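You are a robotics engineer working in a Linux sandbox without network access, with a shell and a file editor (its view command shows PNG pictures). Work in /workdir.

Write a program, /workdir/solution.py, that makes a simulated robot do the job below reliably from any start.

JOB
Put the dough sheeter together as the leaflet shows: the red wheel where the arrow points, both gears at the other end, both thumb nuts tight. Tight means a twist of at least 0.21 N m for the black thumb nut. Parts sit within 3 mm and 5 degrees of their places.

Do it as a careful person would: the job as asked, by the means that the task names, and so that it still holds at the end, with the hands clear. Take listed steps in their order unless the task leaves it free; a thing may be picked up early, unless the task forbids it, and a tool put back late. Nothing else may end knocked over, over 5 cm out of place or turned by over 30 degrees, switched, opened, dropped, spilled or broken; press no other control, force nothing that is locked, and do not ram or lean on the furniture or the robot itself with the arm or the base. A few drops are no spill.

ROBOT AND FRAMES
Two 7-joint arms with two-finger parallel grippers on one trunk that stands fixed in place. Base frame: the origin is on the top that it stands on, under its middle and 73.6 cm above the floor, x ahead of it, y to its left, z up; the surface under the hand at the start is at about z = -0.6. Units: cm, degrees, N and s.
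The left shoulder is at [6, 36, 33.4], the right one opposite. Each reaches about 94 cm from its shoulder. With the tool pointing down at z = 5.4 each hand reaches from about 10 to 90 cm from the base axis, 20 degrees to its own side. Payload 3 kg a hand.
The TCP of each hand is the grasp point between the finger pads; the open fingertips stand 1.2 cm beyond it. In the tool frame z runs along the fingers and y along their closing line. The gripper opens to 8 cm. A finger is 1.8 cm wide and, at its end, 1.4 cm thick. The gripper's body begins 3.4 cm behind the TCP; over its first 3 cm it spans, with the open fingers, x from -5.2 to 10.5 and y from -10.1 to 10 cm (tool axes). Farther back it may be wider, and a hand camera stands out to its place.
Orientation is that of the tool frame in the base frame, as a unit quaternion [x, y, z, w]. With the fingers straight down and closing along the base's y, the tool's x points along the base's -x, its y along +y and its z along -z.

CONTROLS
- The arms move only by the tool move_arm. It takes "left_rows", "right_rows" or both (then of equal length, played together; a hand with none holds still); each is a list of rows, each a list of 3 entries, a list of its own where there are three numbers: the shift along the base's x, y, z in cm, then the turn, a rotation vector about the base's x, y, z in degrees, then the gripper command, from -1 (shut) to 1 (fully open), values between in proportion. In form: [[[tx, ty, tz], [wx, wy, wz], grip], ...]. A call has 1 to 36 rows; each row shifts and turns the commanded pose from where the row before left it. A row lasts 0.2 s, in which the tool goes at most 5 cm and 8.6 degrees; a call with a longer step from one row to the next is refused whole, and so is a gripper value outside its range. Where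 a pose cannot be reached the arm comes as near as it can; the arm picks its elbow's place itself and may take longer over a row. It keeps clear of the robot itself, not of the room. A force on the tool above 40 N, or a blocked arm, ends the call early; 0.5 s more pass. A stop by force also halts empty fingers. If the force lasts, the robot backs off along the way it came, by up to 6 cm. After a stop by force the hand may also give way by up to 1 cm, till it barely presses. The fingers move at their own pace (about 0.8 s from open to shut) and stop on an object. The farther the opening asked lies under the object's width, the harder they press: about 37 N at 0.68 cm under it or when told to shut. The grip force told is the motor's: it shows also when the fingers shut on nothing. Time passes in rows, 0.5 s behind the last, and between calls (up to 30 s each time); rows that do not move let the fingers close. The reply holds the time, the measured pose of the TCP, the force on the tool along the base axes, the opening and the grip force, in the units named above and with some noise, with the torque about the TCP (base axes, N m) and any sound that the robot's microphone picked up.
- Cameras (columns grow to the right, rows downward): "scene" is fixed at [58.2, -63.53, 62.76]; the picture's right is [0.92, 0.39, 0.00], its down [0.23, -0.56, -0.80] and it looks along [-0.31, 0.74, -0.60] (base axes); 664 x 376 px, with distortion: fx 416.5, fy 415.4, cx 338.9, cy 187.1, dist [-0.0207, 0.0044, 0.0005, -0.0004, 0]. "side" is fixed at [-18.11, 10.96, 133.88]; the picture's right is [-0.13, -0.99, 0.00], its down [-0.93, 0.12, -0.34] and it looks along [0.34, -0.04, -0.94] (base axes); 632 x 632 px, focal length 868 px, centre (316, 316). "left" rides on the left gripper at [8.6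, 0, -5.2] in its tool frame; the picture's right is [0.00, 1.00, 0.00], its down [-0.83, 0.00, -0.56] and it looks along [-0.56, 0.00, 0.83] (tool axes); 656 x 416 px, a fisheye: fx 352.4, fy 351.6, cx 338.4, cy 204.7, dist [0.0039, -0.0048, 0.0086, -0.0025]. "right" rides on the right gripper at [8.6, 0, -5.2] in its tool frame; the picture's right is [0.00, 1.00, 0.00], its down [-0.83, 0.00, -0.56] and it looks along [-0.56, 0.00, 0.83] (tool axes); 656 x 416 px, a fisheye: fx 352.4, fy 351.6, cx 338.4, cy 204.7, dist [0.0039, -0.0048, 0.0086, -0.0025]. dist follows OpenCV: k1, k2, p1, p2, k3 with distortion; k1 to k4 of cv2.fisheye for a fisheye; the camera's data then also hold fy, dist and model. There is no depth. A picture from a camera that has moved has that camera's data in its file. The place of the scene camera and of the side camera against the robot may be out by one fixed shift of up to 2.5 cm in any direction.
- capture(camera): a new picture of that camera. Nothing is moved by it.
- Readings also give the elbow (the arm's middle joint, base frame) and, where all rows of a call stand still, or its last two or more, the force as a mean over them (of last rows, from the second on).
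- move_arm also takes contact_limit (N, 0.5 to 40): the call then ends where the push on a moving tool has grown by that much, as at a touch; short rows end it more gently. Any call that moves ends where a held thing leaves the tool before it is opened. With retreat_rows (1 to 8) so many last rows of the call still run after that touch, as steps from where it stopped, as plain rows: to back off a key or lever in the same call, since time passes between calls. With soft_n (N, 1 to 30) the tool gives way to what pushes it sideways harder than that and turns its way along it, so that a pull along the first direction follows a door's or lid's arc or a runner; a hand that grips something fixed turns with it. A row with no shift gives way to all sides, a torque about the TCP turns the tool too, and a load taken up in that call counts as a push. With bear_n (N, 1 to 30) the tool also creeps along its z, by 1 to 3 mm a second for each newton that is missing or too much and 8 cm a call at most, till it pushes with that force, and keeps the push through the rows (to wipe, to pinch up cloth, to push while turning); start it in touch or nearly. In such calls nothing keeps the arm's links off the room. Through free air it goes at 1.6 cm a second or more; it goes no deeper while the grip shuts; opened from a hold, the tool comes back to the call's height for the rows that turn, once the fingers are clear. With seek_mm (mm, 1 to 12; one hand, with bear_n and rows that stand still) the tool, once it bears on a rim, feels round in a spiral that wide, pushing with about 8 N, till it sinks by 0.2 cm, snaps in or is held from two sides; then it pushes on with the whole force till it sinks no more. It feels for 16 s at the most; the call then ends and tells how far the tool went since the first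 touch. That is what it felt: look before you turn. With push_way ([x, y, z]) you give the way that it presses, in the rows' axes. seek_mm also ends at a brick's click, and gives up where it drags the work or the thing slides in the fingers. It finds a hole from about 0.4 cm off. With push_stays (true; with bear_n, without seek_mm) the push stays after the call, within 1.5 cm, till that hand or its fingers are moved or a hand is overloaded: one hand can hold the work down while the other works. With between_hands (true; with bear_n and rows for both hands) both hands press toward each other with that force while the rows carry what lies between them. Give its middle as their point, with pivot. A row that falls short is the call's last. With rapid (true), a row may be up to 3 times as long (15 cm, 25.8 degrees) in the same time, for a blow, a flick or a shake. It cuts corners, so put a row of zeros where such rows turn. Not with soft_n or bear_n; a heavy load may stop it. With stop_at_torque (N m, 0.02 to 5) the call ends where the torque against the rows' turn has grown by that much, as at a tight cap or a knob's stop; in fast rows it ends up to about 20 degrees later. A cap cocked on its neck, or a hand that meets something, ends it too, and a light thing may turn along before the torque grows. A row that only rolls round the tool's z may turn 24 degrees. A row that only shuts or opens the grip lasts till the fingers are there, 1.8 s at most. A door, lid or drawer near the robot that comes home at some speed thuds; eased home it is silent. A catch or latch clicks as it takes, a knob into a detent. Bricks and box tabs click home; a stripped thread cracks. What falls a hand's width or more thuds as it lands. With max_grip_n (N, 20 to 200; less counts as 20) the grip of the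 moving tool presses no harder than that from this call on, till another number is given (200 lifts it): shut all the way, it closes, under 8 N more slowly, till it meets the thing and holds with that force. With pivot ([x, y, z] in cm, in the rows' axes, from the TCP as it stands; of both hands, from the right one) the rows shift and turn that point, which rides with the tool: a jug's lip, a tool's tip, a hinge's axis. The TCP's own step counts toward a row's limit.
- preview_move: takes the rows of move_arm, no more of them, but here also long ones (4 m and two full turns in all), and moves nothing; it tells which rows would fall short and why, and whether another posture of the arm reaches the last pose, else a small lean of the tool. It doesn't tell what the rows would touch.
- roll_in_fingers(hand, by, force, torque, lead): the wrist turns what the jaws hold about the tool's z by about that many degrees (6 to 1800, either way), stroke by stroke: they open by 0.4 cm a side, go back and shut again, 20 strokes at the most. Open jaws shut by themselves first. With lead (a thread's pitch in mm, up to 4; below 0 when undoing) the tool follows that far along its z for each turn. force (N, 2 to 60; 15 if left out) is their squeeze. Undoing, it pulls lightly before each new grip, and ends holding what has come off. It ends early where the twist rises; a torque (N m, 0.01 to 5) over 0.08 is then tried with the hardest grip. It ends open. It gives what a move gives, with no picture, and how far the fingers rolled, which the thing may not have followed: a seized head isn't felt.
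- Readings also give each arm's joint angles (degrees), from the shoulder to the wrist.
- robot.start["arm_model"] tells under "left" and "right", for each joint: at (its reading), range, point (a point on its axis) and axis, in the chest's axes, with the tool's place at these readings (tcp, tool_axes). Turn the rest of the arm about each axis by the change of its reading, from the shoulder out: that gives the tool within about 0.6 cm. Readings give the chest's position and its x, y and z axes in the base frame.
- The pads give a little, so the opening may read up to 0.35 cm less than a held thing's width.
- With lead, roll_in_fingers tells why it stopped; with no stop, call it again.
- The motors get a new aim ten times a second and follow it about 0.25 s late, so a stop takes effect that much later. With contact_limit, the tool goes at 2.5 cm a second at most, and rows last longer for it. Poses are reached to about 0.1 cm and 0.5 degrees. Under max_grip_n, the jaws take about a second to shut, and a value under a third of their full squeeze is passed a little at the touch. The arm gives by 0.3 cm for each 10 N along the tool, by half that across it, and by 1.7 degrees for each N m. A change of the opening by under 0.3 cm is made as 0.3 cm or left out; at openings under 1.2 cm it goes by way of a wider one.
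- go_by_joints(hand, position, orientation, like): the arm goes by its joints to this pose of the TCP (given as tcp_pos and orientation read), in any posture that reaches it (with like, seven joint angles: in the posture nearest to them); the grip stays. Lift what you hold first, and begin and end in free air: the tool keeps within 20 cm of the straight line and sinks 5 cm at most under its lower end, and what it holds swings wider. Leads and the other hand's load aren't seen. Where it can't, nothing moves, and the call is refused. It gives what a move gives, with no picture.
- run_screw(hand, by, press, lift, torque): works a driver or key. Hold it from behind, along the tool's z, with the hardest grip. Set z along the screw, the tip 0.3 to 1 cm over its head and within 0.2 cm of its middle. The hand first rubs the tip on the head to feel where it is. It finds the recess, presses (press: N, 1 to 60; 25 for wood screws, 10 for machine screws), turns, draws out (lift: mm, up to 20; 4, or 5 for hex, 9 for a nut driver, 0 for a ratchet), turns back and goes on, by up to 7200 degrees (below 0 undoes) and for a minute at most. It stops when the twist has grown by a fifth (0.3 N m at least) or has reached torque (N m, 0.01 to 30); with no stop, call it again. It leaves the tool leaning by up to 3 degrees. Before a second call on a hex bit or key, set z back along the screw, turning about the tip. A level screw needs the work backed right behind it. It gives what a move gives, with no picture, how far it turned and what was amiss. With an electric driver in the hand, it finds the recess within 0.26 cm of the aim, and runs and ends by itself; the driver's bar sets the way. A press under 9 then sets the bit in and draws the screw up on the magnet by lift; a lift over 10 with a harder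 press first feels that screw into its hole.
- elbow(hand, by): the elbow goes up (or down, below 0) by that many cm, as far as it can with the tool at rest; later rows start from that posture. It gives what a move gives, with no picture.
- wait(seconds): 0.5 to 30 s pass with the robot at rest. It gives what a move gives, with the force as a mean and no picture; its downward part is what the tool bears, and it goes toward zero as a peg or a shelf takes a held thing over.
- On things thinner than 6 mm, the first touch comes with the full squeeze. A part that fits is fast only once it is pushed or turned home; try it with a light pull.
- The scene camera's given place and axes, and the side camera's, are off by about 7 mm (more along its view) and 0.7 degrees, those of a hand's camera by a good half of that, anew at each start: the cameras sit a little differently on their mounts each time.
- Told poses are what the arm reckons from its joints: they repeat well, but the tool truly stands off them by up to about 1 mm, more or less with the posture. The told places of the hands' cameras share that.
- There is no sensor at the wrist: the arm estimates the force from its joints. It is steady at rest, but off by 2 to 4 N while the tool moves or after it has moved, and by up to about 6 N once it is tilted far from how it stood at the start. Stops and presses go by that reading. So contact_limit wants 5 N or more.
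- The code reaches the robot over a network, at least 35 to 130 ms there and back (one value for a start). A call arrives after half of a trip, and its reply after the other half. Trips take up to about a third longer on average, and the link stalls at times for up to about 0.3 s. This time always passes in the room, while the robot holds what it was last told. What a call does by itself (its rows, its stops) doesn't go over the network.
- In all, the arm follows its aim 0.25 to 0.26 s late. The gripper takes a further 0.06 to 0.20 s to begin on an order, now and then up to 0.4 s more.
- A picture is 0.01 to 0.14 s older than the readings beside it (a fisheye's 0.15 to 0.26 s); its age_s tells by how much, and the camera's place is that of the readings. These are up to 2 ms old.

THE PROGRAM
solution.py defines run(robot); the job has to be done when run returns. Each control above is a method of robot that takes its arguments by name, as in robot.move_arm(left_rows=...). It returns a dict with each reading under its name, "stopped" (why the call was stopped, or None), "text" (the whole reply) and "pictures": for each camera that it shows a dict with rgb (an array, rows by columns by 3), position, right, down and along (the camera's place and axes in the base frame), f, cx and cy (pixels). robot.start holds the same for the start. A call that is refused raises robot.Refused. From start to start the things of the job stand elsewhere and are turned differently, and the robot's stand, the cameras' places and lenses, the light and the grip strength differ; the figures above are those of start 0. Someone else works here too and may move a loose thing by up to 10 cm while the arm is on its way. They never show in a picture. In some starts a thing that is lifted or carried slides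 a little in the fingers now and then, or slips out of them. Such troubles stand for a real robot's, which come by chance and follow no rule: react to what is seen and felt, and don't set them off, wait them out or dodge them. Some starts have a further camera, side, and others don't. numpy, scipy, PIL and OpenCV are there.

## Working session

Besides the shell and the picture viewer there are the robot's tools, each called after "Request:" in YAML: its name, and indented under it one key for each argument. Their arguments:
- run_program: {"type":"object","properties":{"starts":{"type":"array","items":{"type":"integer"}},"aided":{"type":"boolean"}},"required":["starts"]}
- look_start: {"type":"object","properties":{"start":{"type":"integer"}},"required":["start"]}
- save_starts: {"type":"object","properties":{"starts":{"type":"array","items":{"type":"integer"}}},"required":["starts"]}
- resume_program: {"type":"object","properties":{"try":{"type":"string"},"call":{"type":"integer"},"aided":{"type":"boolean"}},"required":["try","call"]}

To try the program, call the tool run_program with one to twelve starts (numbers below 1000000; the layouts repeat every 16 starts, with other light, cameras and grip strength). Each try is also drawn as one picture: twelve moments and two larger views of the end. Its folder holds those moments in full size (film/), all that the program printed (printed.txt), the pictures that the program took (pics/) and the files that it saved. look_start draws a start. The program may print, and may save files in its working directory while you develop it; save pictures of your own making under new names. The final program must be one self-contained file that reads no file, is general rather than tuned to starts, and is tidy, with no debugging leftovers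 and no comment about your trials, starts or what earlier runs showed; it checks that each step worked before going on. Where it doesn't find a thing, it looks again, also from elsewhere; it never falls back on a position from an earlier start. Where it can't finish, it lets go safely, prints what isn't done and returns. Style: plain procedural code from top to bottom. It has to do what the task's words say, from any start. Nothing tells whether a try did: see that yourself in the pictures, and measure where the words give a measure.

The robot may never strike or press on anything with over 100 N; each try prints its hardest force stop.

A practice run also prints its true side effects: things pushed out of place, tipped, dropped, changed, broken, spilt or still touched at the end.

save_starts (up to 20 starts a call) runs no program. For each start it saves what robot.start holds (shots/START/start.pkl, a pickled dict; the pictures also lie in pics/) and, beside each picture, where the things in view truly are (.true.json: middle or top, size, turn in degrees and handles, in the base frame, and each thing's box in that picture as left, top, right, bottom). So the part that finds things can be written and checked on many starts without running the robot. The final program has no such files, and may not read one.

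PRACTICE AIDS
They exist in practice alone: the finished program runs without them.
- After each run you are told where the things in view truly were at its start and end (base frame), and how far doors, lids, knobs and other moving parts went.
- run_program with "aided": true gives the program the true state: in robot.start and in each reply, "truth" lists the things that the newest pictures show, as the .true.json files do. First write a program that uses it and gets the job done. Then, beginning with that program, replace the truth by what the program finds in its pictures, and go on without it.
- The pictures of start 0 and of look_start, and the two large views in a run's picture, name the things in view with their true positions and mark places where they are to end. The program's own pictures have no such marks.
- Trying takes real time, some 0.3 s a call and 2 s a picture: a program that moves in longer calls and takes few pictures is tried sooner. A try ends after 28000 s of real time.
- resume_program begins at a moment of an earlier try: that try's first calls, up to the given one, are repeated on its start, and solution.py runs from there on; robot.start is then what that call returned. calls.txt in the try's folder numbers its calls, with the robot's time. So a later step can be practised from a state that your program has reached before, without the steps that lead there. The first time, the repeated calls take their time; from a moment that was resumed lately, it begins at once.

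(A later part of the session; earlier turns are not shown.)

```bash
cd /workdir && cat src/i_a_grips.py
```

```text
# ---------------------------------------------------------------- planning grips

# The leaflet's steps: what is fitted, its name, and its place in the frame.
STEPS = ([('wheel roller', 'wheel roller', (0, 0, SLOT_FLOOR + 1.02))]
         + [('block', 'lower block', (a * UPRIGHT_X, 0, SLOT_FLOOR + 3.16)) for a in SIGNS]
         + [('plain roller', 'plain roller', (0, 0, SLOT_FLOOR + 5.3))]
         + [('block', 'upper block', (a * UPRIGHT_X, 0, SLOT_FLOOR + 7.44)) for a in SIGNS]
         + [('bridge', 'bridge', (0, 0, UPRIGHT_TOP))]
         + [('nut', 'thumb nut', (a * UPRIGHT_X, a * STUD_Y, UPRIGHT_TOP + BRIDGE_THICKNESS + 0.75)) for a in SIGNS]
         + [('plate', 'feed plate', (0, a * PIN_Y, PIN_POST_TOP)) for a in SIGNS])
HALF_TURNS = [np.eye(3), turn(Z, 180)]
ROLLS = [turn(X, roll) for roll in range(-45, 46, 15)]
SYMMETRIES = {'wheel roller': ROLLS, 'plain roller': ROLLS, 'bridge': HALF_TURNS, 'plate': HALF_TURNS,
              'block': HALF_TURNS + [turn(X, 180), turn(Y, 180)], 'nut': spun([np.eye(3)], range(0, 360, 20))}
# The faces that a part can be set down on, from the right one to the worst.
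FACES = {'block': [[np.eye(3), turn(X, 180)], [turn(axis, 90 * a) for axis in (X, Y) for a in SIGNS]],
         'nut': [[np.eye(3)], [turn(Y, 90 * a) for a in SIGNS], [turn(Y, 180)]],
         'plate': [[np.eye(3)], [turn(Y, 90 * a) for a in SIGNS], [turn(Y, 180)]]}
LEAST_GAP, STEEPEST, HOVER = 0.2, 56, 0.7


def loosened(width, slack=0.7):
    """The opening at which the fingers are clear of a width."""
    return np.clip(np.add(width, slack), 1.3, 8)


def grip_family(scale, width, closings, spots, offsets, pitches, exact=True):
    """Grips that put a spot of the part at an offset from the TCP; spots and offsets end with a cost."""
    return [{'tool': pose(np.multiply(spot[:3], scale), closing @ turn(Y, pitch)) @ pose((-aside, 0, -depth)),
             'width': width * scale, 'cost': spot[3] + cost, 'exact': exact}
            for closing in closings for spot in spots for aside, depth, cost in offsets for pitch in pitches]


def make_grips(job, kind):
    """The ways to hold a part. With an exact grip it can go to its place; the others only serve to lay it elsewhere."""
    scale = job['frame']['scale']
    across, along = [half @ DOWN for half in HALF_TURNS], [turn(Z, 90 * a) @ DOWN for a in SIGNS]
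    middle, pitches, around = [(0, 0, 0, 0)], range(-40, 41, 10), range(-180, 180, 10)
    if 'roller' in kind:
        balance = 0.5 if kind == 'wheel roller' else -0.3
        grips = grip_family(scale, 4.0, across, [(x, 0, 0, 1.5 * abs(x - balance)) for x in np.arange(-4.5, 4.6, 0.75)],
                            [(0, 0, 0)], range(-50, 51, 5))
        if kind == 'wheel roller':
            grips += grip_family(scale, 1.23, along, [(9.28, 0, 2.4, 25)], [(0, 0, 0)], pitches, False)
    elif kind == 'bridge':
        offsets = [(0, 0.55, 0), (0, 0.9, 1)]
        grips = grip_family(scale, 1.38, across[:1], [(x, 0, 1.75, 1.5 * abs(x)) for x in np.arange(-2.7, 2.8, 0.9)], offsets, pitches)
        grips += grip_family(scale, 6.72, along[:1], [(0, 0, 1.75, 5)], offsets, pitches, False)
        grips += grip_family(scale, 5.88, across[:1], [(x, 0, 0.4, 4 + abs(x)) for x in (-7, -5, 5, 7)], [(0, 1, 0)], pitches, False)
    elif kind == 'plate':
        grips = grip_family(scale, 0.49, along, [(5.415, y, 1.6, abs(y)) for y in (-1.8, -0.9, 0, 0.9, 1.8)],
                            [(0, 0.55, 0), (0, 0.9, 1.5)], pitches)
        grips += grip_family(scale, 5.66, across, [(0, 0, 0.3, 2), (5.3, 0, 1.2, 3)], [(0, 0.5, 0), (0, 1.1, 1)], around, False)
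    elif kind == 'nut':
        grips = grip_family(scale, 2.86, across[:1], [(0, 0, 0.2, 0)], [(0, 0.65, 0), (0, 0.95, 2)], [0])
        grips += grip_family(scale, 2.86, across[:1], [(0, 0, 0.1, 0)], [(0, 0.3, 0), (0, 0.65, 0.5), (0, 1, 2)], around, False)
    else:
        offsets = [(aside, depth, 3 * abs(aside) + cost) for aside in (-0.45, 0, 0.45)
                   for depth, cost in ((0.55, 0), (0.85, 0.3), (1.15, 1.5))]
        grips = grip_family(scale, 2.26, along[:1], middle, offsets, range(-90, 90, 10))
        offsets = [(0, depth, 2 * depth) for depth in (0.55, 1.0, 1.4)]
        grips += grip_family(scale, 2.8, across[:1], middle, offsets, range(-90, 90, 10), False)
        grips += grip_family(scale, 2.2, [turn(X, 90) @ DOWN], middle, offsets, range(-90, 90, 10), False)
    gaps = hand_room(job, model_points(MODELS[kind]) * scale, [grip['tool'] for grip in grips],
                     [grip['width'] + 0.5 for grip in grips])
    return [grip for grip, gap in zip(grips, gaps) if gap > 0.12]


def points_near(scene, place, radius=24):
    return scene['points'][scene['tree'].query_ball_point(place, radius)]


def tool_gaps(job, points, tools, openings):
    """The least gaps between the hand at these poses and the points, the table or the walls."""
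    tools = np.asarray(tools)
    tips = np.array([(0.9 * a, b, 1.2) for a, b in CORNERS]) * np.ones((len(tools), 1, 1))
    tips[..., 1] *= np.reshape(openings, (-1, 1)) / 2 + 1.42
    walls = [wall_room(job, corners @ tools[:, :3, :3].transpose(0, 2, 1) + tools[:, None, :3, 3]).min(1)
             for corners in (job['hand points'], tips)]
    return np.min([hand_room(job, points, tools, openings), walls[0] - 0.3, walls[1] + 0.1], 0)


def shaft_gaps(job, points, tools, openings, back=0.0, least=LEAST_GAP):
    """The same for the whole way in: straight down, and then by so much along the fingers."""
    tools, gaps = np.asarray(tools), np.ones(len(tools))
    openings = np.broadcast_to(openings, len(tools))
    for along, up in [(along, 0) for along in np.arange(0, back + 0.1, 0.8)] + [(back, up) for up in (1, 2, 3.5, 5.5, 8, 11)]:
        left = gaps >= least
        if left.any():
            moved = tools[left]
            moved[:, :3, 3] += up * Z - along * moved[:, :3, 2]
            gaps[left] = np.minimum(gaps[left], tool_gaps(job, points, moved, openings[left]))
    return gaps


def tilt_cost(tool):
    return (slant(-tool[:3, 2]) / 14) ** 2


def strain(scene, tool):
    """What a leaning tool costs, more if it points away from the arm, and a wrist near its end."""
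    outward = unit((tool[:3, 3] - scene['arm']['point'][0])[:2]) @ tool[:2, 2]
    return (tilt_cost(tool) + 6 * max(0, outward - 0.25)
            + 0.4 * max(0, abs(bearing_and_roll(scene['arm'], tool)[1] + 45) - 140))


def ways_in(job, scene, thing, goal, seats, width, spare=0.0):
    """For each seat in the hand, the ways for a part to its place: cost, tool pose, and how far short the hand stops.

    A block slides down the rest of its slot. spare is room for the seat to turn out otherwise.
    """
    points, ways, least = points_near(scene, goal[:3, 3]), [[] for _ in seats], LEAST_GAP - 0.1 + spare / 3
    trials = [(index, goal @ pose(axes=symmetry) @ inverse(seat))
              for index, seat in enumerate(seats) for symmetry in SYMMETRIES[thing['kind']]]
    trials = [(index, tool) for index, tool in trials
              if slant(-tool[:3, 2]) < 48 - 10 * spare and not ('roller' in thing['kind'] and abs(tool[2, 1]) > 0.14)]
    slot = UPRIGHT_TOP * thing['scale'] + table_height(job) - goal[2, 3]
    for short in np.arange(slot - 0.1 - 2 * spare, 0, -0.3).tolist()[::-1] if thing['kind'] == 'block' else [0]:
        if trials:
            gaps = shaft_gaps(job, points, [shifted(tool, Z * short) for _, tool in trials], loosened(width), least=least)
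            for (index, tool), gap in zip(trials, gaps):
                if gap >= least:
                    ways[index].append((strain(scene, tool) + short + 1.2 / gap, tool, short))
            trials = [trial for trial, gap in zip(trials, gaps) if gap < 0.35]
    return [sorted(found, key=lambda way: way[0]) for found in ways]


def grudge(job, tool):
    """What it costs to come back to a grip that has been tried."""
    return sum(cost for old, cost in job['tried'] if distance(tool, old) < 1.5 and angle_between(tool, old) < 25)


def ways_to_take(job, scene, thing, grips):
    """Grips for which the hand has room where the part lies, open and shut, the best first."""
    others = points_near(scene, thing['pose'][:3, 3])
    points = np.concatenate([others, thing_points(thing)])
    trials = [(grip, thing['pose'] @ pose(axes=symmetry) @ grip['tool'])
              for grip in grips for symmetry in SYMMETRIES[thing['kind']]]
    trials = sorted([(grip['cost'] + strain(scene, tool) + grudge(job, tool), grip, tool)
                     for grip, tool in trials if slant(-tool[:3, 2]) < STEEPEST], key=lambda trial: trial[0])
    for first in range(0, len(trials), 100):
        costs, grips, tools = zip(*trials[first:first + 100])
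        widths = [grip['width'] for grip in grips]
        options = [(slack, back, loosened(widths, slack)) for slack in (0.7, 1.2, 2.0) for back in (0, 2.4)]
        gaps = np.minimum([shaft_gaps(job, points, tools, openings, back) for _, back, openings in options],
                          shaft_gaps(job, others, tools, widths))
        extra = (np.where(gaps >= LEAST_GAP, 1.2 / np.maximum(gaps, 0.1), np.inf)
                 + [[1 / slack + back / 2] for slack, back, _ in options])
        for index in np.argsort(costs + extra.min(0))[:np.isfinite(extra.min(0)).sum()]:
            _, back, openings = options[extra[:, index].argmin()]
            yield {'cost': costs[index] + extra[:, index].min(), 'grip': grips[index], 'tool': tools[index],
                   'opening': openings[index], 'back': back}


def pinches(thing, tools, openings):
    """How deep a small part lies between the pads at these poses, and how wide it is there."""
    x, y, z = (tools[:, :3, :3].transpose(0, 2, 1) @ (thinned(thing_points(thing), 0.25).T - tools[:, :3, 3:])).transpose(1, 0, 2)
    depth = np.minimum(1.2 - z, 1.2 - np.abs(x)) * (np.abs(y) < openings[:, None] / 2)
    bite = np.zeros(len(tools))
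    for level in np.arange(0.1, 1.01, 0.1):
        inside = depth > level
        width = np.where(inside, y, -9).max(1) - np.where(inside, y, 9).min(1)
        bite += 0.1 * ramp(width / np.ptp(model_points(thing['model']), axis=0)[:2].max() / thing['scale'], 0.45, 0.62)
    return bite


def leaning_tools(values):
    """Tool poses from rows that begin with a bearing, a pitch and a roll; their places are still to be filled in."""
    tools = np.tile(np.eye(4), (len(values), 1, 1))
    tools[:, :3, :3] = Rotation.from_euler('ZYX', values[:, :3], degrees=True).as_matrix() @ DOWN
    return tools


def overreach(arm, tools):
    """How much too near to the shoulder, or too far from it, the wrist is at these tool poses."""
    spans = np.linalg.norm(tools[:, :3, 3] - 25 * tools[:, :3, 2] - arm['point'][1], axis=1)
    return np.maximum(0, np.abs(spans - 55) - 20)


def best_values(job, judge, low, high):
    """Searches from all bearings for the rows of values that a judge rates highest."""
    chance, low, high = job['chance'], np.r_[-720, low], np.r_[720, high]
    values = chance.uniform(low, high, (24, 100, len(low)))
    values[..., 0] = 15 * (np.arange(24)[:, None] + chance.random((24, 100)))
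    values = np.concatenate([rows[np.argsort(-judge(rows)[0])[:2]] for rows in values])
    for kept in np.geomspace(48, 8, 26).astype(int):
        shape = (len(values), 420 // len(values))
        steps = chance.normal(0, np.r_[100, (high - low)[1:]], (*shape, len(low))) * 10 ** chance.uniform(-2, -0.9, (*shape, 1))
        trials = np.clip(values[:, None] + steps * (np.arange(shape[1]) > 0)[:, None], low, high)
        worth = judge(trials.reshape(-1, len(low)))[0].reshape(shape)
        values = trials[np.arange(shape[0]), worth.argmax(1)][np.argsort(-worth.max(1))[:kept]]
    return values


def cramped_ways(job, scene, thing):
    """Searches all leanings of the hand for some pinch of a small part where no regular grip has room."""
    middle = thing['pose'][:3, 3]
    others, beside = (thinned(points_near(scene, middle, radius), 0.3) for radius in (20, 9))
    points = np.concatenate([others, thinned(thing_points(thing), 0.2)])

    def judge(values):
        tools = leaning_tools(values)
        tools[:, :3, 3] = middle - (tools[:, :3, :3] @ values[:, 3:6, None])[..., 0]
        bite, gaps = pinches(thing, tools, values[:, 6]), shaft_gaps(job, points, tools, values[:, 6], least=0.1)
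        for closing in (0.5, 1):
            free = gaps >= 0.1
            openings = values[free, 6] + closing * (2.2 - values[free, 6])
            gaps[free] = np.clip(shaft_gaps(job, beside, tools[free], openings, least=0.1), 0.1, gaps[free])
        worth = (np.minimum(gaps, 0.45) + 0.3 * np.minimum(gaps, 0.7) + np.minimum(bite, 0.55) + 0.3 * bite
                 - 0.04 * np.abs(values[:, 4]) - (values[:, 1] / 140) ** 2 - (values[:, 2] / 60) ** 2
                 - 0.05 * overreach(scene['arm'], tools) - [grudge(job, tool) / 40 for tool in tools])
        return worth, tools, bite, gaps

    found = best_values(job, judge, (-55, -25, -0.8, -2.5, 0.3, 3), (55, 25, 0.8, 2.5, 2.2, 8))
    for values, worth, tool, bite, gap in zip(found, *judge(found)):
        debug('cramped', round(worth, 2), round(bite, 2), round(gap, 2), values.round(1))
        if bite > 0.35 and gap > max(0.12, 0.5 - 0.05 * thing['tries']):
            yield {'cost': -worth, 'tool': tool, 'opening': values[6], 'back': 0, 'aside': values[4], 'grip': {
                'tool': inverse(thing['pose']) @ tool @ pose(values[4] * Y), 'width': 2.6 * thing['scale'], 'exact': False}}


def free_height(scene, tool, cover, least):
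    """How far over a pose the hand, with what it holds, is in free air, or else has the most room."""
    heights = np.arange(least, 24, 1.5)
    rooms = scene['tree'].query(apply(tool, cover) + heights[:, None, None] * Z, distance_upper_bound=2.4)[0].min(1)
    return heights[np.argmax(np.minimum(rooms, 3) - 0.03 * heights)]


def posture_over(job, hand, scene, tool, height, aside=0.0):
    """A posture over a tool pose from which the arm can go straight down to it, or None."""
    above = shifted(tool, Z * height + aside)
    for joints, _ in clear_postures(job, hand, [above], scene, 1.0, with_hand=False):
        way = follow(job['arms'][hand], joints, between(above, shifted(tool, -Z * 0.3)))
        if way is not None and arm_room(job, hand, way, scene, with_hand=False).min() > 0.6:
            return joints
    return None


def stretch(job, hand, places):
    """How far places are from an arm's handiest distance."""
    return np.abs(np.linalg.norm(places[..., :2] - job['arms'][hand]['point'][0, :2], axis=-1) - 52)


def hands_for(job, place):
    return sorted(HANDS, key=lambda hand: stretch(job, hand, place) - 4 * (hand == job['busy']))


def planning_scene(job, hand, without):
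    """The surroundings as they will be once the other arm has made way."""
    other, arm = OTHER[hand], job['arms'][OTHER[hand]]
    at = tool_at(arm, PARKED)
    parked = {other + '_joint angles': PARKED, other + '_tcp_pos': at[:3, 3],
              other + '_orientation': Rotation.from_matrix(at[:3, :3]).as_quat()}
    return surroundings({**job, 'reply': {**job['reply'], **parked}}, hand, without)


def plan_take(job, hand, scene, thing, ways, can_finish):
    """The first of the ways to take a part that the arm reaches and can go on from."""
    tried = []
    for way in ways:
        if any(angle_between(way['tool'], old) < 7 and distance(way['tool'], old) < 1 for old in tried):
            continue
        cover = np.concatenate([scene['cover'], thinned(thing_points(thing, inverse(way['grip']['tool'])), 1)])
        height = free_height(scene, way['tool'], cover, 7.5)
        joints = posture_over(job, hand, scene, way['tool'], height, -way['back'] * way['tool'][:3, 2])
        if joints is None:
            tried.append(way['tool'])
        elif can_finish(way['grip']):
            return {**way, 'hand': hand, 'joints': joints, 'height': height}
    return None


def plan_fitting(job, thing, goal, without=()):
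    """A way to take a part so that it can go straight to its place, or None."""
    grips = [grip for grip in job['grips'][thing['kind']] if grip['exact']]
    plans = []
    for hand in hands_for(job, thing['pose'][:3, 3]):
        scene = planning_scene(job, hand, [thing, *without])
        ways = ways_in(job, scene, thing, goal, [inverse(grip['tool']) for grip in grips], grips[0]['width'], 0.3)
        usable = [{**grip, 'cost': grip['cost'] + found[0][0], 'ways': found} for grip, found in zip(grips, ways) if found]
        plan = plan_take(job, hand, scene, thing, ways_to_take(job, scene, thing, usable), lambda grip: any(
            posture_over(job, hand, scene, tool, 11) is not None for _, tool, _ in grip['ways'][:4]))
        if plan:
            plans.append(plan)
            if plan['cost'] < 11:
                break
    return min(plans, key=lambda plan: plan['cost'], default=None)


def lying_rank(thing):
    """How many quarter turns a part is from lying on its right face."""
    levels = FACES.get(thing['kind'], [[np.eye(3)]])
    return int(np.argmax([max(face[2] @ thing['pose'][2, :3] for face in faces) for faces in levels]))


def ways_to_rest(job, thing, seat, width):
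    """How a part that sits so in the hand can be laid on the open table: cost, rank of the face, and the part's pose."""
    faces = [[turn(Y, -5) @ roll for roll in ROLLS]] if thing['kind'] == 'wheel roller' else [ROLLS]
    ways = []
    for rank, level in enumerate(FACES.get(thing['kind'], faces if 'roller' in thing['kind'] else [[np.eye(3)]])):
        for face in level:
            for ease in (0, -7, 7, -14, 14) if thing['kind'] in ('block', 'nut') else (0,):
                at = pose(axes=face @ turn(seat[1, :3], ease))
                at[:3, 3] = 35, 0, table_height(job) - thing_points(thing, at)[:, 2].min()
                tool = at @ inverse(seat)
                if slant(-tool[:3, 2]) < STEEPEST and tool_gaps(job, np.zeros((0, 3)), [tool], width + 1)[0] > 0.1:
                    ways.append((40 * rank + abs(ease) + tilt_cost(tool) / 2, rank, at))
                    break
    return sorted(ways, key=lambda way: way[0])


def plan_laying_down(job, hand, scene, thing, seat, width):
    """A free spot for a part, best one that both arms reach: the part's pose, the tool's, and a posture over it; or None."""
    heights = scene['points'][:, 2] - table_height(job)
    low, tall = (cKDTree(scene['points'][(heights > least) & (heights < 22), :2], balanced_tree=False) for least in (-1, 3.5))
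    spots = GRID[::8, ::8][(on_table(job, 9) & (GRID[..., 0] > 15))[::8, ::8]]
    room, walls = low.query(spots)[0], wall_room(job, np.c_[spots, np.full(len(spots), 50)])
    cost = (np.maximum(0, 13 - np.minimum(tall.query(spots)[0], walls - 2)) + np.maximum(0, 6 - room) + 100 * (room < 3)
            + 0.04 * np.linalg.norm(spots - thing['pose'][:2, 3], axis=1) + 0.3 * np.maximum(0, 24 - spots[:, 0])
            + sum(0.5 * np.maximum(0, stretch(job, side, spots) - (15 if side == hand else 19)) for side in HANDS))
    tried = 0
    for _, _, lying in ways_to_rest(job, thing, seat, width)[:2]:
        for spot in spots[np.argsort(cost)[:300]]:
            points = points_near(scene, (*spot, 0), 32)
            poses = [pose((*spot, lying[2, 3]), axes) for axes in spun([lying[:3, :3]], range(0, 360, 30))]
            for at in sorted(poses, key=lambda at: strain(scene, at @ inverse(seat))):
                tool = at @ inverse(seat)
                if (low.query(thinned(thing_points(thing, at), 1)[:, :2])[0].min() > 1.5 and hand_room(job, points, [tool], width + 2)[0] > 0.9
                        and shaft_gaps(job, points, [tool], width + 1, least=0.1)[0] > 0.1):
                    joints, tried = posture_over(job, hand, scene, tool, 8), tried + 1
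                    if joints is not None:
                        return {'at': at, 'tool': tool, 'joints': joints, 'height': 8}
                    if tried > 80:
                        return None
    return None


def plan_shifting(job, thing, without=()):
    """A way to take a part so that it can be laid down elsewhere, on a better face if need be; or None."""
    grips = []
    for grip in job['grips'][thing['kind']]:
        ways = ways_to_rest(job, thing, inverse(grip['tool']), grip['width'])
        if ways and ways[0][1] <= lying_rank(thing):
            grips.append({**grip, 'cost': grip['cost'] + ways[0][0]})
    scenes = {hand: planning_scene(job, hand, [thing, *without]) for hand in hands_for(job, thing['pose'][:3, 3])}
    for cramped in (False, True) if size_of(thing) < 3 else (False,):
        for hand, scene in scenes.items():
            ways = cramped_ways(job, scene, thing) if cramped else ways_to_take(job, scene, thing, grips)
            plan = plan_take(job, hand, scene, thing, ways,
                             lambda grip: plan_laying_down(job, hand, scene, thing, inverse(grip['tool']), grip['width']))
            if plan:
                return plan
    return None


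def way_out(job, thing):
    """Where a small part may be drawn to: out between the frame's pin posts, or else towards more room."""
    frame, points = job['frame'], thinned(thing_points(thing), 0.6)
    x, y, _ = apply(inverse(frame['pose']), thing['pose'][:3, 3])
    if abs(x) < UPRIGHT_X and abs(y) < 4.5:
        return frame['pose'][:3, :2] @ (-x, (np.copysign(5.5, y) if abs(x) < 1.3 else np.clip(y, -2.4, 2.4)) - y)
    others = np.concatenate([thing_points(other) for other in lying_things(job, [thing]) + [FEET]])
    low, tall = (cKDTree(others[others[:, 2] > least, :2]) for least in (max(points[:, 2].min(), 0) + 0.3, 5))

    def room_after(way):
        swept = np.concatenate([points + share * way for share in np.linspace(0.15, 1, 8)])
        end = thing['pose'][:3, 3] + way
        return (min(tall.query(end[:2])[0], wall_room(job, end + 50 * Z)) - 0.5 * min(stretch(job, hand, end) for hand in HANDS)
                + 100 * min(low.query(swept[:, :2])[0].min(), 0.5))

    return max((5 * axes[:, 0] for axes in spun([np.eye(3)], range(0, 360, 15))), key=room_after)


def plan_dragging(job, hand, thing):
    """A way to set a fingertip on a small part that can't be taken and to draw it out, or None."""
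    top, way = np.r_[thing['pose'][:2, 3], thing_points(thing)[:, 2].max()], way_out(job, thing)
    scene = planning_scene(job, hand, [thing])
    points = thinned(points_near(scene, top), 0.3)

    def judge(values):
        tools = leaning_tools(values)
        tips = np.array([(0.8 * a, 5.3 * b, 1.2) for a, b in CORNERS]) @ tools[:, :3, :3].transpose(0, 2, 1)
        tools[:, :3, 3] = top + values[:, 3:4] * unit(way) - tips[np.arange(len(tips)), tips[..., 2].argmin(1)]
        gaps, moved = np.ones(len(tools)), tools.copy()
        for part, up in ((0, 0), (0, HOVER), (0.5, 0), (1, 0)):
            moved[:, :3, 3] = tools[:, :3, 3] + part * values[:, 4:5] * way + up * Z
            gaps = np.minimum(gaps, tool_gaps(job, points, moved, 8))
        free = gaps > 0.1
        gaps[free] = np.clip(shaft_gaps(job, points, moved[free], 8, least=0.1), 0.1, gaps[free])
        worth = (np.minimum(gaps, 0.5) + 0.2 * gaps + 0.35 * values[:, 4] * (gaps > 0.1)
                 - 0.1 * values[:, 3] - 0.4 * np.maximum(0, values[:, 3] - 0.3) - (values[:, 1] / 100) ** 2
                 - 0.03 * np.maximum(0, 5 - np.abs(values[:, 2])) - 0.08 * overreach(scene['arm'], tools)
                 - [grudge(job, tool) / 40 for tool in tools])
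        return worth, tools, gaps

    found = best_values(job, judge, (-66, -22, -0.4, 0.3), (66, 22, 1.0 if thing['kind'] == 'nut' else 0.5, 1))
    for values, _, tool, gap in zip(found, *judge(found)):
        debug('dragging', round(gap, 2), values.round(1), way)
        pull = values[4] * way
        height = free_height(scene, shifted(tool, pull), scene['cover'], 7.5)
        joints = posture_over(job, hand, scene, tool, height, pull)
        if joints is not None and gap > max(0.11, 0.3 - 0.03 * thing['tries']):
            return {'hand': hand, 'joints': joints, 'height': height, 'tool': tool, 'pull': pull}
    return None


def neighbours(job, thing, reach):
    """The other loose parts that come so near to a part, the nearest first."""
    tree = cKDTree(thing_points(thing))
    gaps = [(tree.query(thinned(thing_points(other), 0.5))[0].min(), other) for other in loose_parts(job) if other is not thing]
    return [other for gap, other in sorted(gaps, key=lambda pair: pair[0]) if gap < reach]


def burdens(job, thing):
    """The parts that would be caught if a part were lifted."""
    swept = np.concatenate([thinned(thing_points(thing), 0.4) + Z * height for height in np.arange(0.4, 5, 0.4)])
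    return [other for other in neighbours(job, thing, 2) if other['pose'][2, 3] > thing_points(thing)[:, 2].min() + 0.3
            and inside_distance(other['model']['solids'], apply(inverse(other['pose']), swept) / other['scale']).min() < -0.15]


def blockers(job, thing):
    """The parts that leave the hand no room at a part."""
    near = neighbours(job, thing, 8)
    for other in near:
        if plan_shifting(job, thing, [other]):
            yield other
    if len(near) > 1 and plan_shifting(job, thing, near):
        yield from near


def crowds_the_frame(job, thing):
    """Whether a part lies on the frame's base, or where the fitted rollers would be in the way of the hand."""
    frame = job['frame']
    outside = (np.abs(apply(inverse(frame['pose']), thing_points(thing))[:, :2]) - np.multiply((10, 8.5), frame['scale'])).max(1).min()
    if outside > 8 or thing['kind'] == 'wheel roller':
        return False
    fitted = np.concatenate([thing_points(make_thing(kind, goal_of(job, place), frame['scale']))
                             for kind, _, place in STEPS if 'roller' in kind and kind != thing['kind']])
    if outside < -0.3 or cKDTree(fitted[:, :2]).query(thing_points(thing)[:, :2])[0].min() < 1:
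        return True
    points = np.r_[fitted, thing_points(frame)]
    scene = {'points': points, 'tree': cKDTree(points), 'arm': job['arms']['left']}
    return not any(slant(-way['tool'][:3, 2]) < 35 for way in ways_to_take(job, scene, thing, job['grips'][thing['kind']]))
```

```bash
cd /workdir && cat src/a_head.py src/i_sight.py; cat dbg.py; cat kin.py; cat lg.sh
```

```text
"""Assembles the dough sheeter with two arms and their hand cameras.

Lengths are cm, angles degrees unless named otherwise. A pose is a 4 x 4 matrix.
"""
import cv2
import numpy as np
from scipy.spatial import cKDTree
from scipy.spatial.distance import cdist
from scipy.spatial.transform import Rotation

HANDS = ('left', 'right')
OTHER = {'left': 'right', 'right': 'left'}
X, Y, Z = np.eye(3)
DOWN = np.diag([-1.0, 1.0, -1.0])


# ---------------------------------------------------------------- poses

def turn(axis, degrees):
    """Rotation matrix about an axis."""
    axis = np.asarray(axis, float)
    return cv2.Rodrigues(axis / np.linalg.norm(axis) * np.radians(degrees))[0]


def pose(place=(0, 0, 0), axes=None):
    matrix = np.eye(4)
    matrix[:3, 3] = place
    if axes is not None:
        matrix[:3, :3] = axes
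    return matrix


def nudge(six):
    """Pose from a shift and a rotation vector in degrees."""
    return pose(six[:3], cv2.Rodrigues(np.radians(six[3:6]))[0])


def inverse(matrix):
    return pose(-matrix[:3, :3].T @ matrix[:3, 3], matrix[:3, :3].T)


def apply(matrix, points):
    return np.asarray(points, float) @ matrix[:3, :3].T + matrix[:3, 3]


def shifted(matrix, by):
    return pose(matrix[:3, 3] + by, matrix[:3, :3])


def rotation_vector(axes):
    return np.degrees(Rotation.from_matrix(axes).as_rotvec())


def angle_between(first, second):
    cosine = (np.trace(first[:3, :3].T @ second[:3, :3]) - 1) / 2
    return np.degrees(np.arccos(np.clip(cosine, -1, 1)))


def distance(first, second):
    return np.linalg.norm(first[:3, 3] - second[:3, 3])


def unit(vector):
    return vector / np.maximum(np.linalg.norm(vector, axis=-1, keepdims=True), 1e-9)


def heading(vector):
    return np.degrees(np.arctan2(vector[1], vector[0]))


def slant(vector):
    """How far a direction is from straight up."""
    return np.degrees(np.arccos(np.clip(vector[2], -1, 1)))


def wrapped(degrees):
    return (degrees + 180) % 360 - 180




# ---------------------------------------------------------------- close looks

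SIDES = np.array([turn(Z, bearing) @ turn(Y, lean)[:, 2] for lean in (12, 34, 50) for bearing in range(0, 360, 30)])
# Where a hand's camera looks from and at to see its half of the table.
SURVEY = [((42, 14, 42), (30, 6, 0)), ((24, 12, 42), (36, 2, 0)), ((22, 22, 42), (13, 16, 0)),
          ((28, 38, 42), (26, 46, 0)), ((44, 38, 42), (48, 46, 0)), ((44, 22, 42), (56, 24, 0))]


def size_of(thing):
    return np.linalg.norm(model_points(thing['model']), axis=1).max() * thing['scale']


def look_at(job, hand, thing, earlier, span):
    """A picture of a thing from a side that shows it well and differs from the earlier views, or None."""
    scene, points = surroundings(job, hand), thinned(thing_points(thing), size_of(thing) / 2)
    middle = (points.min(0) + points.max(0)) / 2
    eyes, here = middle + span * SIDES, tool_now(job, hand) @ job['mounts'][hand]
    cost = 0.4 * np.linalg.norm(eyes - here[:3, 3], axis=1) + 60 * np.abs(SIDES[:, 2] - 0.83)
    for view in earlier:
        cost += 90 * np.maximum(0, 1.05 - np.linalg.norm(SIDES - unit(camera_of(job, view)[:3, 3] - middle), axis=1))
    others = [other for other in lying_things(job, [thing]) if distance(other['pose'], pose(middle)) < span + size_of(other)]
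    for index, eye in enumerate(eyes):
        backs = [(other, inverse(other['pose'])) for other in others]
        cost[index] += 120 * np.mean(np.any([np.zeros(len(points))] + [
            hidden(other['model']['solids'], apply(back, eye) / other['scale'], apply(back, points + 0.4 * Z) / other['scale'])
            for other, back in backs], 0))
    for steepest, count in ((25, 4), (50, 14), (70, len(eyes))):
        for eye in eyes[np.argsort(cost)[:count]]:
            view = look_from(job, hand, eye, middle, scene, steepest)
            if view:
                return view
    return None


def look_round(job, hand, thing, count, span, earlier=()):
    """The earlier views of a thing and so many more."""
    take_turn(job, hand)
    views = list(earlier)
    for _ in range(count):
        views += filter(None, [look_at(job, hand, thing, views, span)])
    return views


def survey(job, spread=0):
    """Pictures of the whole table from both hands."""
    views = []
    for hand, side in (('right', -1), ('left', 1)):
        take_turn(job, hand)
        scene = surroundings(job, hand)
        for eye, target in SURVEY:
            eye = np.multiply(eye, (1, side, 1)) + job['chance'].uniform(-spread, spread, 3)
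            views += filter(None, [look_from(job, hand, eye, np.multiply(target, (1, side, 1)), scene)])
    return views


def level_out(thing):
    """Turns a roller's z upwards, and takes a part that lies all but flat to lie flat."""
    axes = thing['pose'][:3, :3]
    upright = max([a * axis for axis in axes.T for a in SIGNS], key=lambda way: way[2])
    if 'roller' in thing['kind']:
        across = unit(np.cross(Z, axes[:, 0]))
        axes = np.c_[axes[:, 0], across, np.cross(axes[:, 0], across)]
    elif np.radians(slant(upright)) * size_of(thing) < 0.12:
        axes = turn(np.cross(upright, Z) + 1e-9, slant(upright)) @ axes
    thing['pose'] = pose(thing['pose'][:3, 3], axes)


def forget(job, thing):
    job['things'] = [other for other in job['things'] if other is not thing]


def loose_parts(job, kind=None):
    return [thing for thing in lying_things(job) if thing['kind'] in KINDS and not thing['placed']
            and kind in (None, thing['kind'])]


def search_region(job):
    return on_table(job, 1) & (GRID[..., 0] > -3) & ~footprint(job['leaflet'], 1)


def missing(job, kind):
    return KINDS[kind]['count'] - sum(thing['kind'] == kind for thing in job['things'])


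def add_parts(job, views, kind, region, least=0.25, lift=0):
    """Takes up the missing parts of a kind that the views show in a region."""
    found = candidates(job, views, kind, region, missing(job, kind), lift) if missing(job, kind) else []
    for thing in found:
        thing['worth'] -= 0.1 * sum(np.linalg.norm(place - thing['pose'][:3, 3]) < 1.5 for place in job['vain'])
        debug('candidate', kind, thing['pose'][:3, 3], round(thing['worth'], 2), round(slant(thing['pose'][:3, 2])))
    for thing in sorted(found, key=lambda thing: -thing['worth'])[:missing(job, kind)]:
        if thing['worth'] > least:
            level_out(thing)
            job['things'].append(thing)


def look_for(job, kind, place=None):
    """Looks for missing parts: round a place where one was, all over the table, and on the frame."""
    views, wanted, sure = [], missing(job, kind) - 1, KINDS[kind]['sure']
    if place is not None:
        spot = make_thing('spot', pose((*place[:2], table_height(job) + 2)), 1.0, MODELS['block'])
        views += look_round(job, hands_for(job, place)[0], spot, 4, 34)
        add_parts(job, views, kind, search_region(job) & (np.linalg.norm(GRID - place[:2], axis=-1) < 22), 0.8 * sure)
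    if missing(job, kind) > wanted:
        views += survey(job, 4)
        add_parts(job, views, kind, search_region(job), 0.75 * sure)
    if missing(job, kind) > wanted:
        near = [view for hand in HANDS for view in look_round(job, hand, job['frame'], 4, 25)]
        for lift in (0, 1, 4.5, 6, 7.5, 10, 11.5, 13, 14.5):
            add_parts(job, near, kind, footprint(job['frame'], 1), 0.85 * sure, lift)
        add_parts(job, views + near, kind, search_region(job), 0.2)


def find_again(job, thing):
    forget(job, thing)
    look_for(job, thing['kind'], thing['pose'][:3, 3])


def inspect(job, thing):
    """Pins a part down from nearby, and sees that its neighbours have not moved; tells whether the part is there."""
    hand, span = hands_for(job, thing['pose'][:3, 3])[0], 21 + size_of(thing) / 2
    views = look_round(job, hand, thing, 2, span) or look_round(job, OTHER[hand], thing, 2, span)
    facts, start = KINDS[thing['kind']], thing['pose']
    poses = [pose(start[:3, 3], axes @ start[:3, :3]) for axes in spun([np.eye(3)], range(-6, 7, 3))]
    worth = pin_down(job, views, thing, poses, (1, 1, 1), 2) if views else 0
    if views and (worth < facts['sure'] + 0.1 or size_of(thing) < 3):
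        views = look_round(job, views[0]['hand'], thing, int(worth < facts['sure']), span, views)
        poses = [thing['pose']] + [pose(start[:3, 3], turn(Z, heading(start[:3, 0])) @ axes) for axes in facts['attitudes']]
        worth = pin_down(job, views, thing, poses, (1, 1, 1), 5)
    level_out(thing)
    debug('inspect', thing['kind'], [view['name'] for view in views], round(worth, 2), thing['pose'][:3, 3], thing['pose'][:3, 3] - start[:3, 3], thing['pose'][2, :3])
    thing['worth'] = worth
    if worth < 0.7 * facts['sure']:
        job['vain'].append(start[:3, 3])
        return False
    for other in neighbours(job, thing, 16):
        match = colour_match(job, views, other, other['pose'])
        debug('  neighbour', other['kind'], other['pose'][:2, 3], match and round(match, 2))
        if match is not None and match < 0.15 and fit_thing(job, views, other, other['pose'], (0.3, 0.3, 0.3, 3, 3, 3))[1] < 0.33:
            find_again(job, other)
    return True


def seated(job, hand, thing):
    """Looks whether a part sits at its place. If not, it counts as a loose part where it is seen."""
    goal, views = thing['pose'], []

    def off(at):
        return np.linalg.norm(thing_points(thing, at) - thing_points(thing, goal), axis=1).max()

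    for _ in range(2):
        views = look_round(job, hand, thing, 2, 20, views)
        at, share = fit_thing(job, views, thing, goal, (0.15, 0.15, 0.4, 2, 2, 2))
        debug('seated', [view['name'] for view in views], round(share, 2), at[:3, 3] - goal[:3, 3], round(off(at), 2))
        if share > 0.42 and off(at) < 0.3:
            break
    else:
        poses = [pose(goal[:3, 3] + 1.5 * Z, axes @ goal[:3, :3]) for axes in leanings((0, 6, 12), 8)]
        for guess in best_poses(job, views, thing, poses, (0.5, 0.5, 1.75), 4):
            other, other_share = fit_thing(job, views, thing, guess)
            at, share = max((at, share), (other, other_share - 0.06), key=lambda fit: fit[1])
        debug('seated?', round(share, 2), at[:3, 3] - goal[:3, 3], round(off(at), 2))
    thing['placed'] = share > 0.3 and off(at) < 0.45
    if not thing['placed']:
        thing['pose'] = at
    return thing['placed']


def read_arrow(job, views):
    """How many more views show the red arrow on the frame's base pointing along the frame's x than against it."""
    frame, votes = job['frame'], 0
    spots = np.stack(np.meshgrid(np.arange(-2.2, 2.21, 0.05), np.arange(-0.9, 0.91, 0.05)), -1)
    x, y = np.moveaxis(np.abs(spots[6:-6, 6:-6]), -1, 0)
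    arrow = np.where(spots[6:-6, 6:-6, 0] < 0.45, y < 0.17, y < 0.45 * (1.6 - x) / 1.15).astype(np.float32)
    for side in SIGNS:
        points = np.dstack([spots + (0, side * 7.45), np.full(spots.shape[:2], BASE_TOP + 0.05)])
        for view in views:
            seen = inverse(camera_of(job, view)) @ frame['pose']
            if not hidden(frame['model']['solids'], inverse(seen)[:3, 3] / frame['scale'], points[18, ::8]).any():
                red = sample(tints(view['rgb'])[..., 0], project(view['lens'], apply(seen, points * frame['scale'])))
                back, ahead = (cv2.matchTemplate(red, arrow[:, ::a].copy(), cv2.TM_CCOEFF_NORMED).max() for a in SIGNS)
                debug('arrow', side, round(back, 2), round(ahead, 2))
                votes += ramp(max(back, ahead), 0.6, 0.75) * np.clip((ahead - back) / 0.08, -1, 1)
    return votes


import resource as _resource, sys as _sys, pickle as _pickle, time as _time, os as _os
np.set_printoptions(precision=2, suppress=True, linewidth=200)
_T0 = _time.time()
RESUME = None
_LAST = {}


def debug(*words):
    with open('log.txt', 'a') as out:
        print('[%4.0f %4.0f]' % (_time.time() - _T0, _time.process_time()), *words, file=out)


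def keep_view(job, view, picture):
    job['count'] = job.get('count', 0) + 1
    view['name'] = 'v%03d' % job['count']
    small = dict(picture)
    small['rgb'] = cv2.imencode('.png', picture['rgb'])[1]
    _pickle.dump((small, view['hand'], job['told mounts'][view['hand']], view['opening'], job['reply']['clock'],
                  {h: joints_now(job, h) for h in HANDS}), open(view['name'] + '.pkl', 'wb'))
    _pickle.dump(_state(job), open('s' + view['name'][1:] + '.pkl', 'wb'))


def _state(job):
    state = {k: v for k, v in job.items() if k not in ('robot', 'views', 'frame views', 'body gauge', 'finger gauge', 'grips', 'reply', 'hand points', 'robot points')}
    state['reply'] = {k: v for k, v in job['reply'].items() if k != 'pictures'}
    return state


def checkpoint(job):
    job['mark'] = job.get('mark', 0) + 1
    job['reply'] = job['robot'].wait(seconds=0.5)
    debug('== checkpoint', job['mark'], 'step', sum(t['placed'] for t in job['things']), 'clock', job['reply']['clock'], 'MB', _resource.getrusage(0).ru_maxrss // 1024)
    _pickle.dump(_state(job), open('c%02d.pkl' % job['mark'], 'wb'))


_begin, _learn, _stock, _arrow, _clear = begin, learn_the_room, take_stock, follow_the_arrow, clear_the_frame


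def begin(robot):
    if RESUME is None:
        return _begin(robot)
    job = {'tried': [], 'vain': [], 'done': 0, **_pickle.loads(RESUME)}
    for thing in job['things']:
        thing.setdefault('tries', 0)
        if thing['kind'] in MODELS:
            thing['model'] = MODELS[thing['kind']]
    if 'step' in job:
        job['done'] = job.pop('step')
    job.update({'robot': robot, 'views': [], 'hand points': group_points(HAND_BODY, 2.2), 'robot points': group_points(ROBOT_FIXED + KEEP_CLEAR, 1.0),
                'body gauge': make_gauge(HAND_BODY, (-6.3, 0, -20.1), (12.1, 11.6, -2.2)),
                'finger gauge': make_gauge([(pose(), finger_solids(0)[3:])], (-2.2, -1.2, -4.5), (2.3, 3.8, 2.4))})
    job['grips'] = {kind: make_grips(job, kind) for kind in KINDS}
    return job


def learn_the_room(job):
    RESUME or _learn(job)


def take_stock(job):
    RESUME or _stock(job)


def follow_the_arrow(job):
    RESUME or _arrow(job)


def clear_the_frame(job):
    any(t['placed'] for t in job['things']) or _clear(job)


def debug_move(job, hand, through, aim):
    if not through:
        now, r = tool_now(job, hand), job['reply']
        debug('  !', _sys._getframe(3).f_code.co_name, _sys._getframe(2).f_code.co_name, hand, (r['stopped'] or 'short')[:110], now[:3, 3], 'off', now[:3, 3] - aim[:3, 3], round(angle_between(now, aim), 1), 'F', r[hand + '_wrist_force'], 'w', r[hand + '_gripper_width'])
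    for line in job['reply']['text'].split('\n'):
        if 'sound' in line or 'heard' in line or 'thud' in line or 'crack' in line:
            debug('  sound:', line[:150])


_run = run


def run(robot):
    _run(robot)
    robot.capture(camera='scene')


def debug_route(job, hand, goal, route):
    if not route:
        debug('no route', hand, joints_now(job, hand), goal)
"""kin.py checkpoint...: runs the planning of the whole job with a kinematic stand-in."""
exec(open('/workdir/off.py').read())
class Fake:
    class Refused(Exception): pass
    def __init__(s,job):
        s.job=job; s.q={h:joints_now(job,h) for h in HANDS}; s.w={h:8. for h in HANDS}; s.calls=0; s.width=2
    def reply(s):
        r={'stopped':None,'clock':0,'text':''}; s.calls+=1
        for h in s.q:
            T=tool_at(s.job['arms'][h],s.q[h]); r[h+'_tcp_pos']=T[:3,3]; r[h+'_orientation']=Rotation.from_matrix(T[:3,:3]).as_quat(); r[h+'_joint angles']=s.q[h].copy(); r[h+'_gripper_width']=s.w[h]
            r[h+'_wrist_force']=r[h+'_moment']=r[h+'_grasp_force']=0
        return r
    def go_by_joints(s,hand,position,orientation,like): s.q[hand]=np.array(like); return s.reply()
    def move_arm(s,**k):
        hand='left' if 'left_rows' in k else 'right'; aim=s.job['aim'][hand]
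        for sh,sw,g in k[hand+'_rows']:
            aim=pose(aim[:3,3]+sh,nudge(np.r_[sh,sw])[:3,:3]@aim[:3,:3])
        s.q[hand]=solve_joints(s.job['arms'][hand],[s.q[hand]],aim,20)[0][0]; s.w[hand]=(g+1)*4 if g>-1 else s.width
        return s.reply()
VERB='-v' in sys.argv; LOG=[]
def debug(*w):
    if w[0] in('plan','no plan','laid','put in','dragging','no route','fail'): LOG.append(w)
    if VERB and w[0] in('plan','no plan','laid','put in','no route','fail','route'): print('%5.1f'%time.process_time(),*w)
def debug_route(job,hand,goal,route):
    if not route: debug('no route',hand,joints_now(job,hand),goal,sys._getframe(2).f_code.co_name)
    elif len(route)>4: debug('route',len(route))
def checkpoint(job): pass
def take_view(job,hand): return {'name':'x','tool':tool_now(job,hand),'hand':hand}
def inspect(job,thing):
    hand,span=hands_for(job,thing['pose'][:3,3])[0],21+size_of(thing)/2
    if len(look_round(job,hand,thing,2,span) or look_round(job,OTHER[hand],thing,2,span))<2: debug('fail','look')
    return True
def still_there(*a): return True
def find_seat(job,view,spread):
    if spread[0]>0.04: job['held']['seat']=nudge(job['chance'].normal(0,1,6)*(0.07,0.03,0.12,0.3,0.5,0.3))@job['held']['seat']
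def sight_in(job,local): return job['frame']['pose']@local@inverse(job['held']['seat'])
def seated(job,hand,thing):
    if len(look_round(job,hand,thing,2,20))<2: debug('fail','seatlook')
    thing['placed']=True; return True
def start_thread(*a): return True
def run_down(job,goal): job['held']=None
_take,_put=take,put_in
def take(job,thing,plan):
    job['robot'].width=plan['grip']['width']; ok=_take(job,thing,plan); ok or debug('fail','take'); return ok
def put_in(job,goal):
    ok=_put(job,goal); ok or debug('fail','put'); return ok
def simulate(job):
    job['robot']=Fake(job); job.setdefault('vain',[]); job.setdefault('tried',[]); LOG.clear(); t0=time.process_time()
    for t in job['things']: t.setdefault('tries',0)
    try:
        any(t['placed'] for t in job['things']) or clear_the_frame(job)
        for step in STEPS: fit_part(job,*step)
        res='OK'
    except RuntimeError as e: res=str(e)
    return '%s %.0fs plans %d noroute %d %s laid %s'%(res,time.process_time()-t0,sum(w[0]=='plan' for w in LOG),sum(w[0]=='no route' for w in LOG),[w[1] for w in LOG if w[0] in('fail','no plan')],[tuple(w[1][:2].round().astype(int).tolist()) for w in LOG if w[0]=='laid'])
if __name__=='__main__':
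    for f in sys.argv[1:]:
        if f[0]!='-': print(f,simulate(fulljob(f)),flush=True)
#!/bin/bash
# lg.sh run [pattern]: short log
sed 's/stopped in row//; s/the force on the tool changed by as much as was asked; the commanded pose now[^[]*/CL /; s/; the commanded pose is now the measured one//' /workdir/runs/$1/log.txt | grep -vE "  neighbour" | awk '{k=$0; sub(/^\[[^]]*\] */,"",k); split(k,w," "); n=(w[1]==p)?n+1:1; p=w[1]; if(!(p=="cramped" && n>2)) print}' | grep -E "${2:-.}" | cut -c1-${3:-200}
```

```bash
cd /workdir && export OMP_NUM_THREADS=1 && cp -r src src_ctx8 && ls runs | tail -30 && (timeout 500 python3 kin.py runs/021_start0/c01.pkl runs/021_start2/c01.pkl runs/021_start13/c01.pkl > /tmp/k1.txt 2>&1 &  timeout 500 python3 kin.py runs/021_start4/c01.pkl runs/021_start15/c01.pkl runs/021_start7/c01.pkl > /tmp/k2.txt 2>&1; wait); cat /tmp/k1.txt /tmp/k2.txt; df -h /workdir | tail -1
```

```text
018_start2
018_start5
018_start6
019_start2
020_start0
020_start1
020_start10
020_start11
020_start12
020_start13
020_start14
020_start15
020_start4
020_start7
020_start8
020_start9
021_start0
021_start1
021_start11
021_start13
021_start14
021_start15
021_start2
021_start3
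021_start4
021_start7
022_start13
023_start4
024_start4
025_start4
runs/021_start0/c01.pkl OK 88s plans 14 noroute 0 [] laid [(46, -33), (46, 13), (18, 15)]
runs/021_start2/c01.pkl OK 82s plans 13 noroute 0 [] laid [(42, -25), (48, 27)]
runs/021_start13/c01.pkl OK 25s plans 12 noroute 0 ['put'] laid [(50, -33)]
runs/021_start4/c01.pkl the thumb nut could not be fitted 312s plans 10 noroute 0 ['nut', 'nut', 'nut', 'nut', 'nut', 'nut', 'nut', 'nut', 'nut', 'nut', 'nut', 'nut', 'nut', 'nut'] laid [(46, -17), (20, 7)]
runs/021_start15/c01.pkl OK 46s plans 12 noroute 0 [] laid [(42, 21)]
runs/021_start7/c01.pkl OK 31s plans 12 noroute 0 [] laid [(54, -19)]
/dev/vda        252G  9.0G   73G  12% /
```

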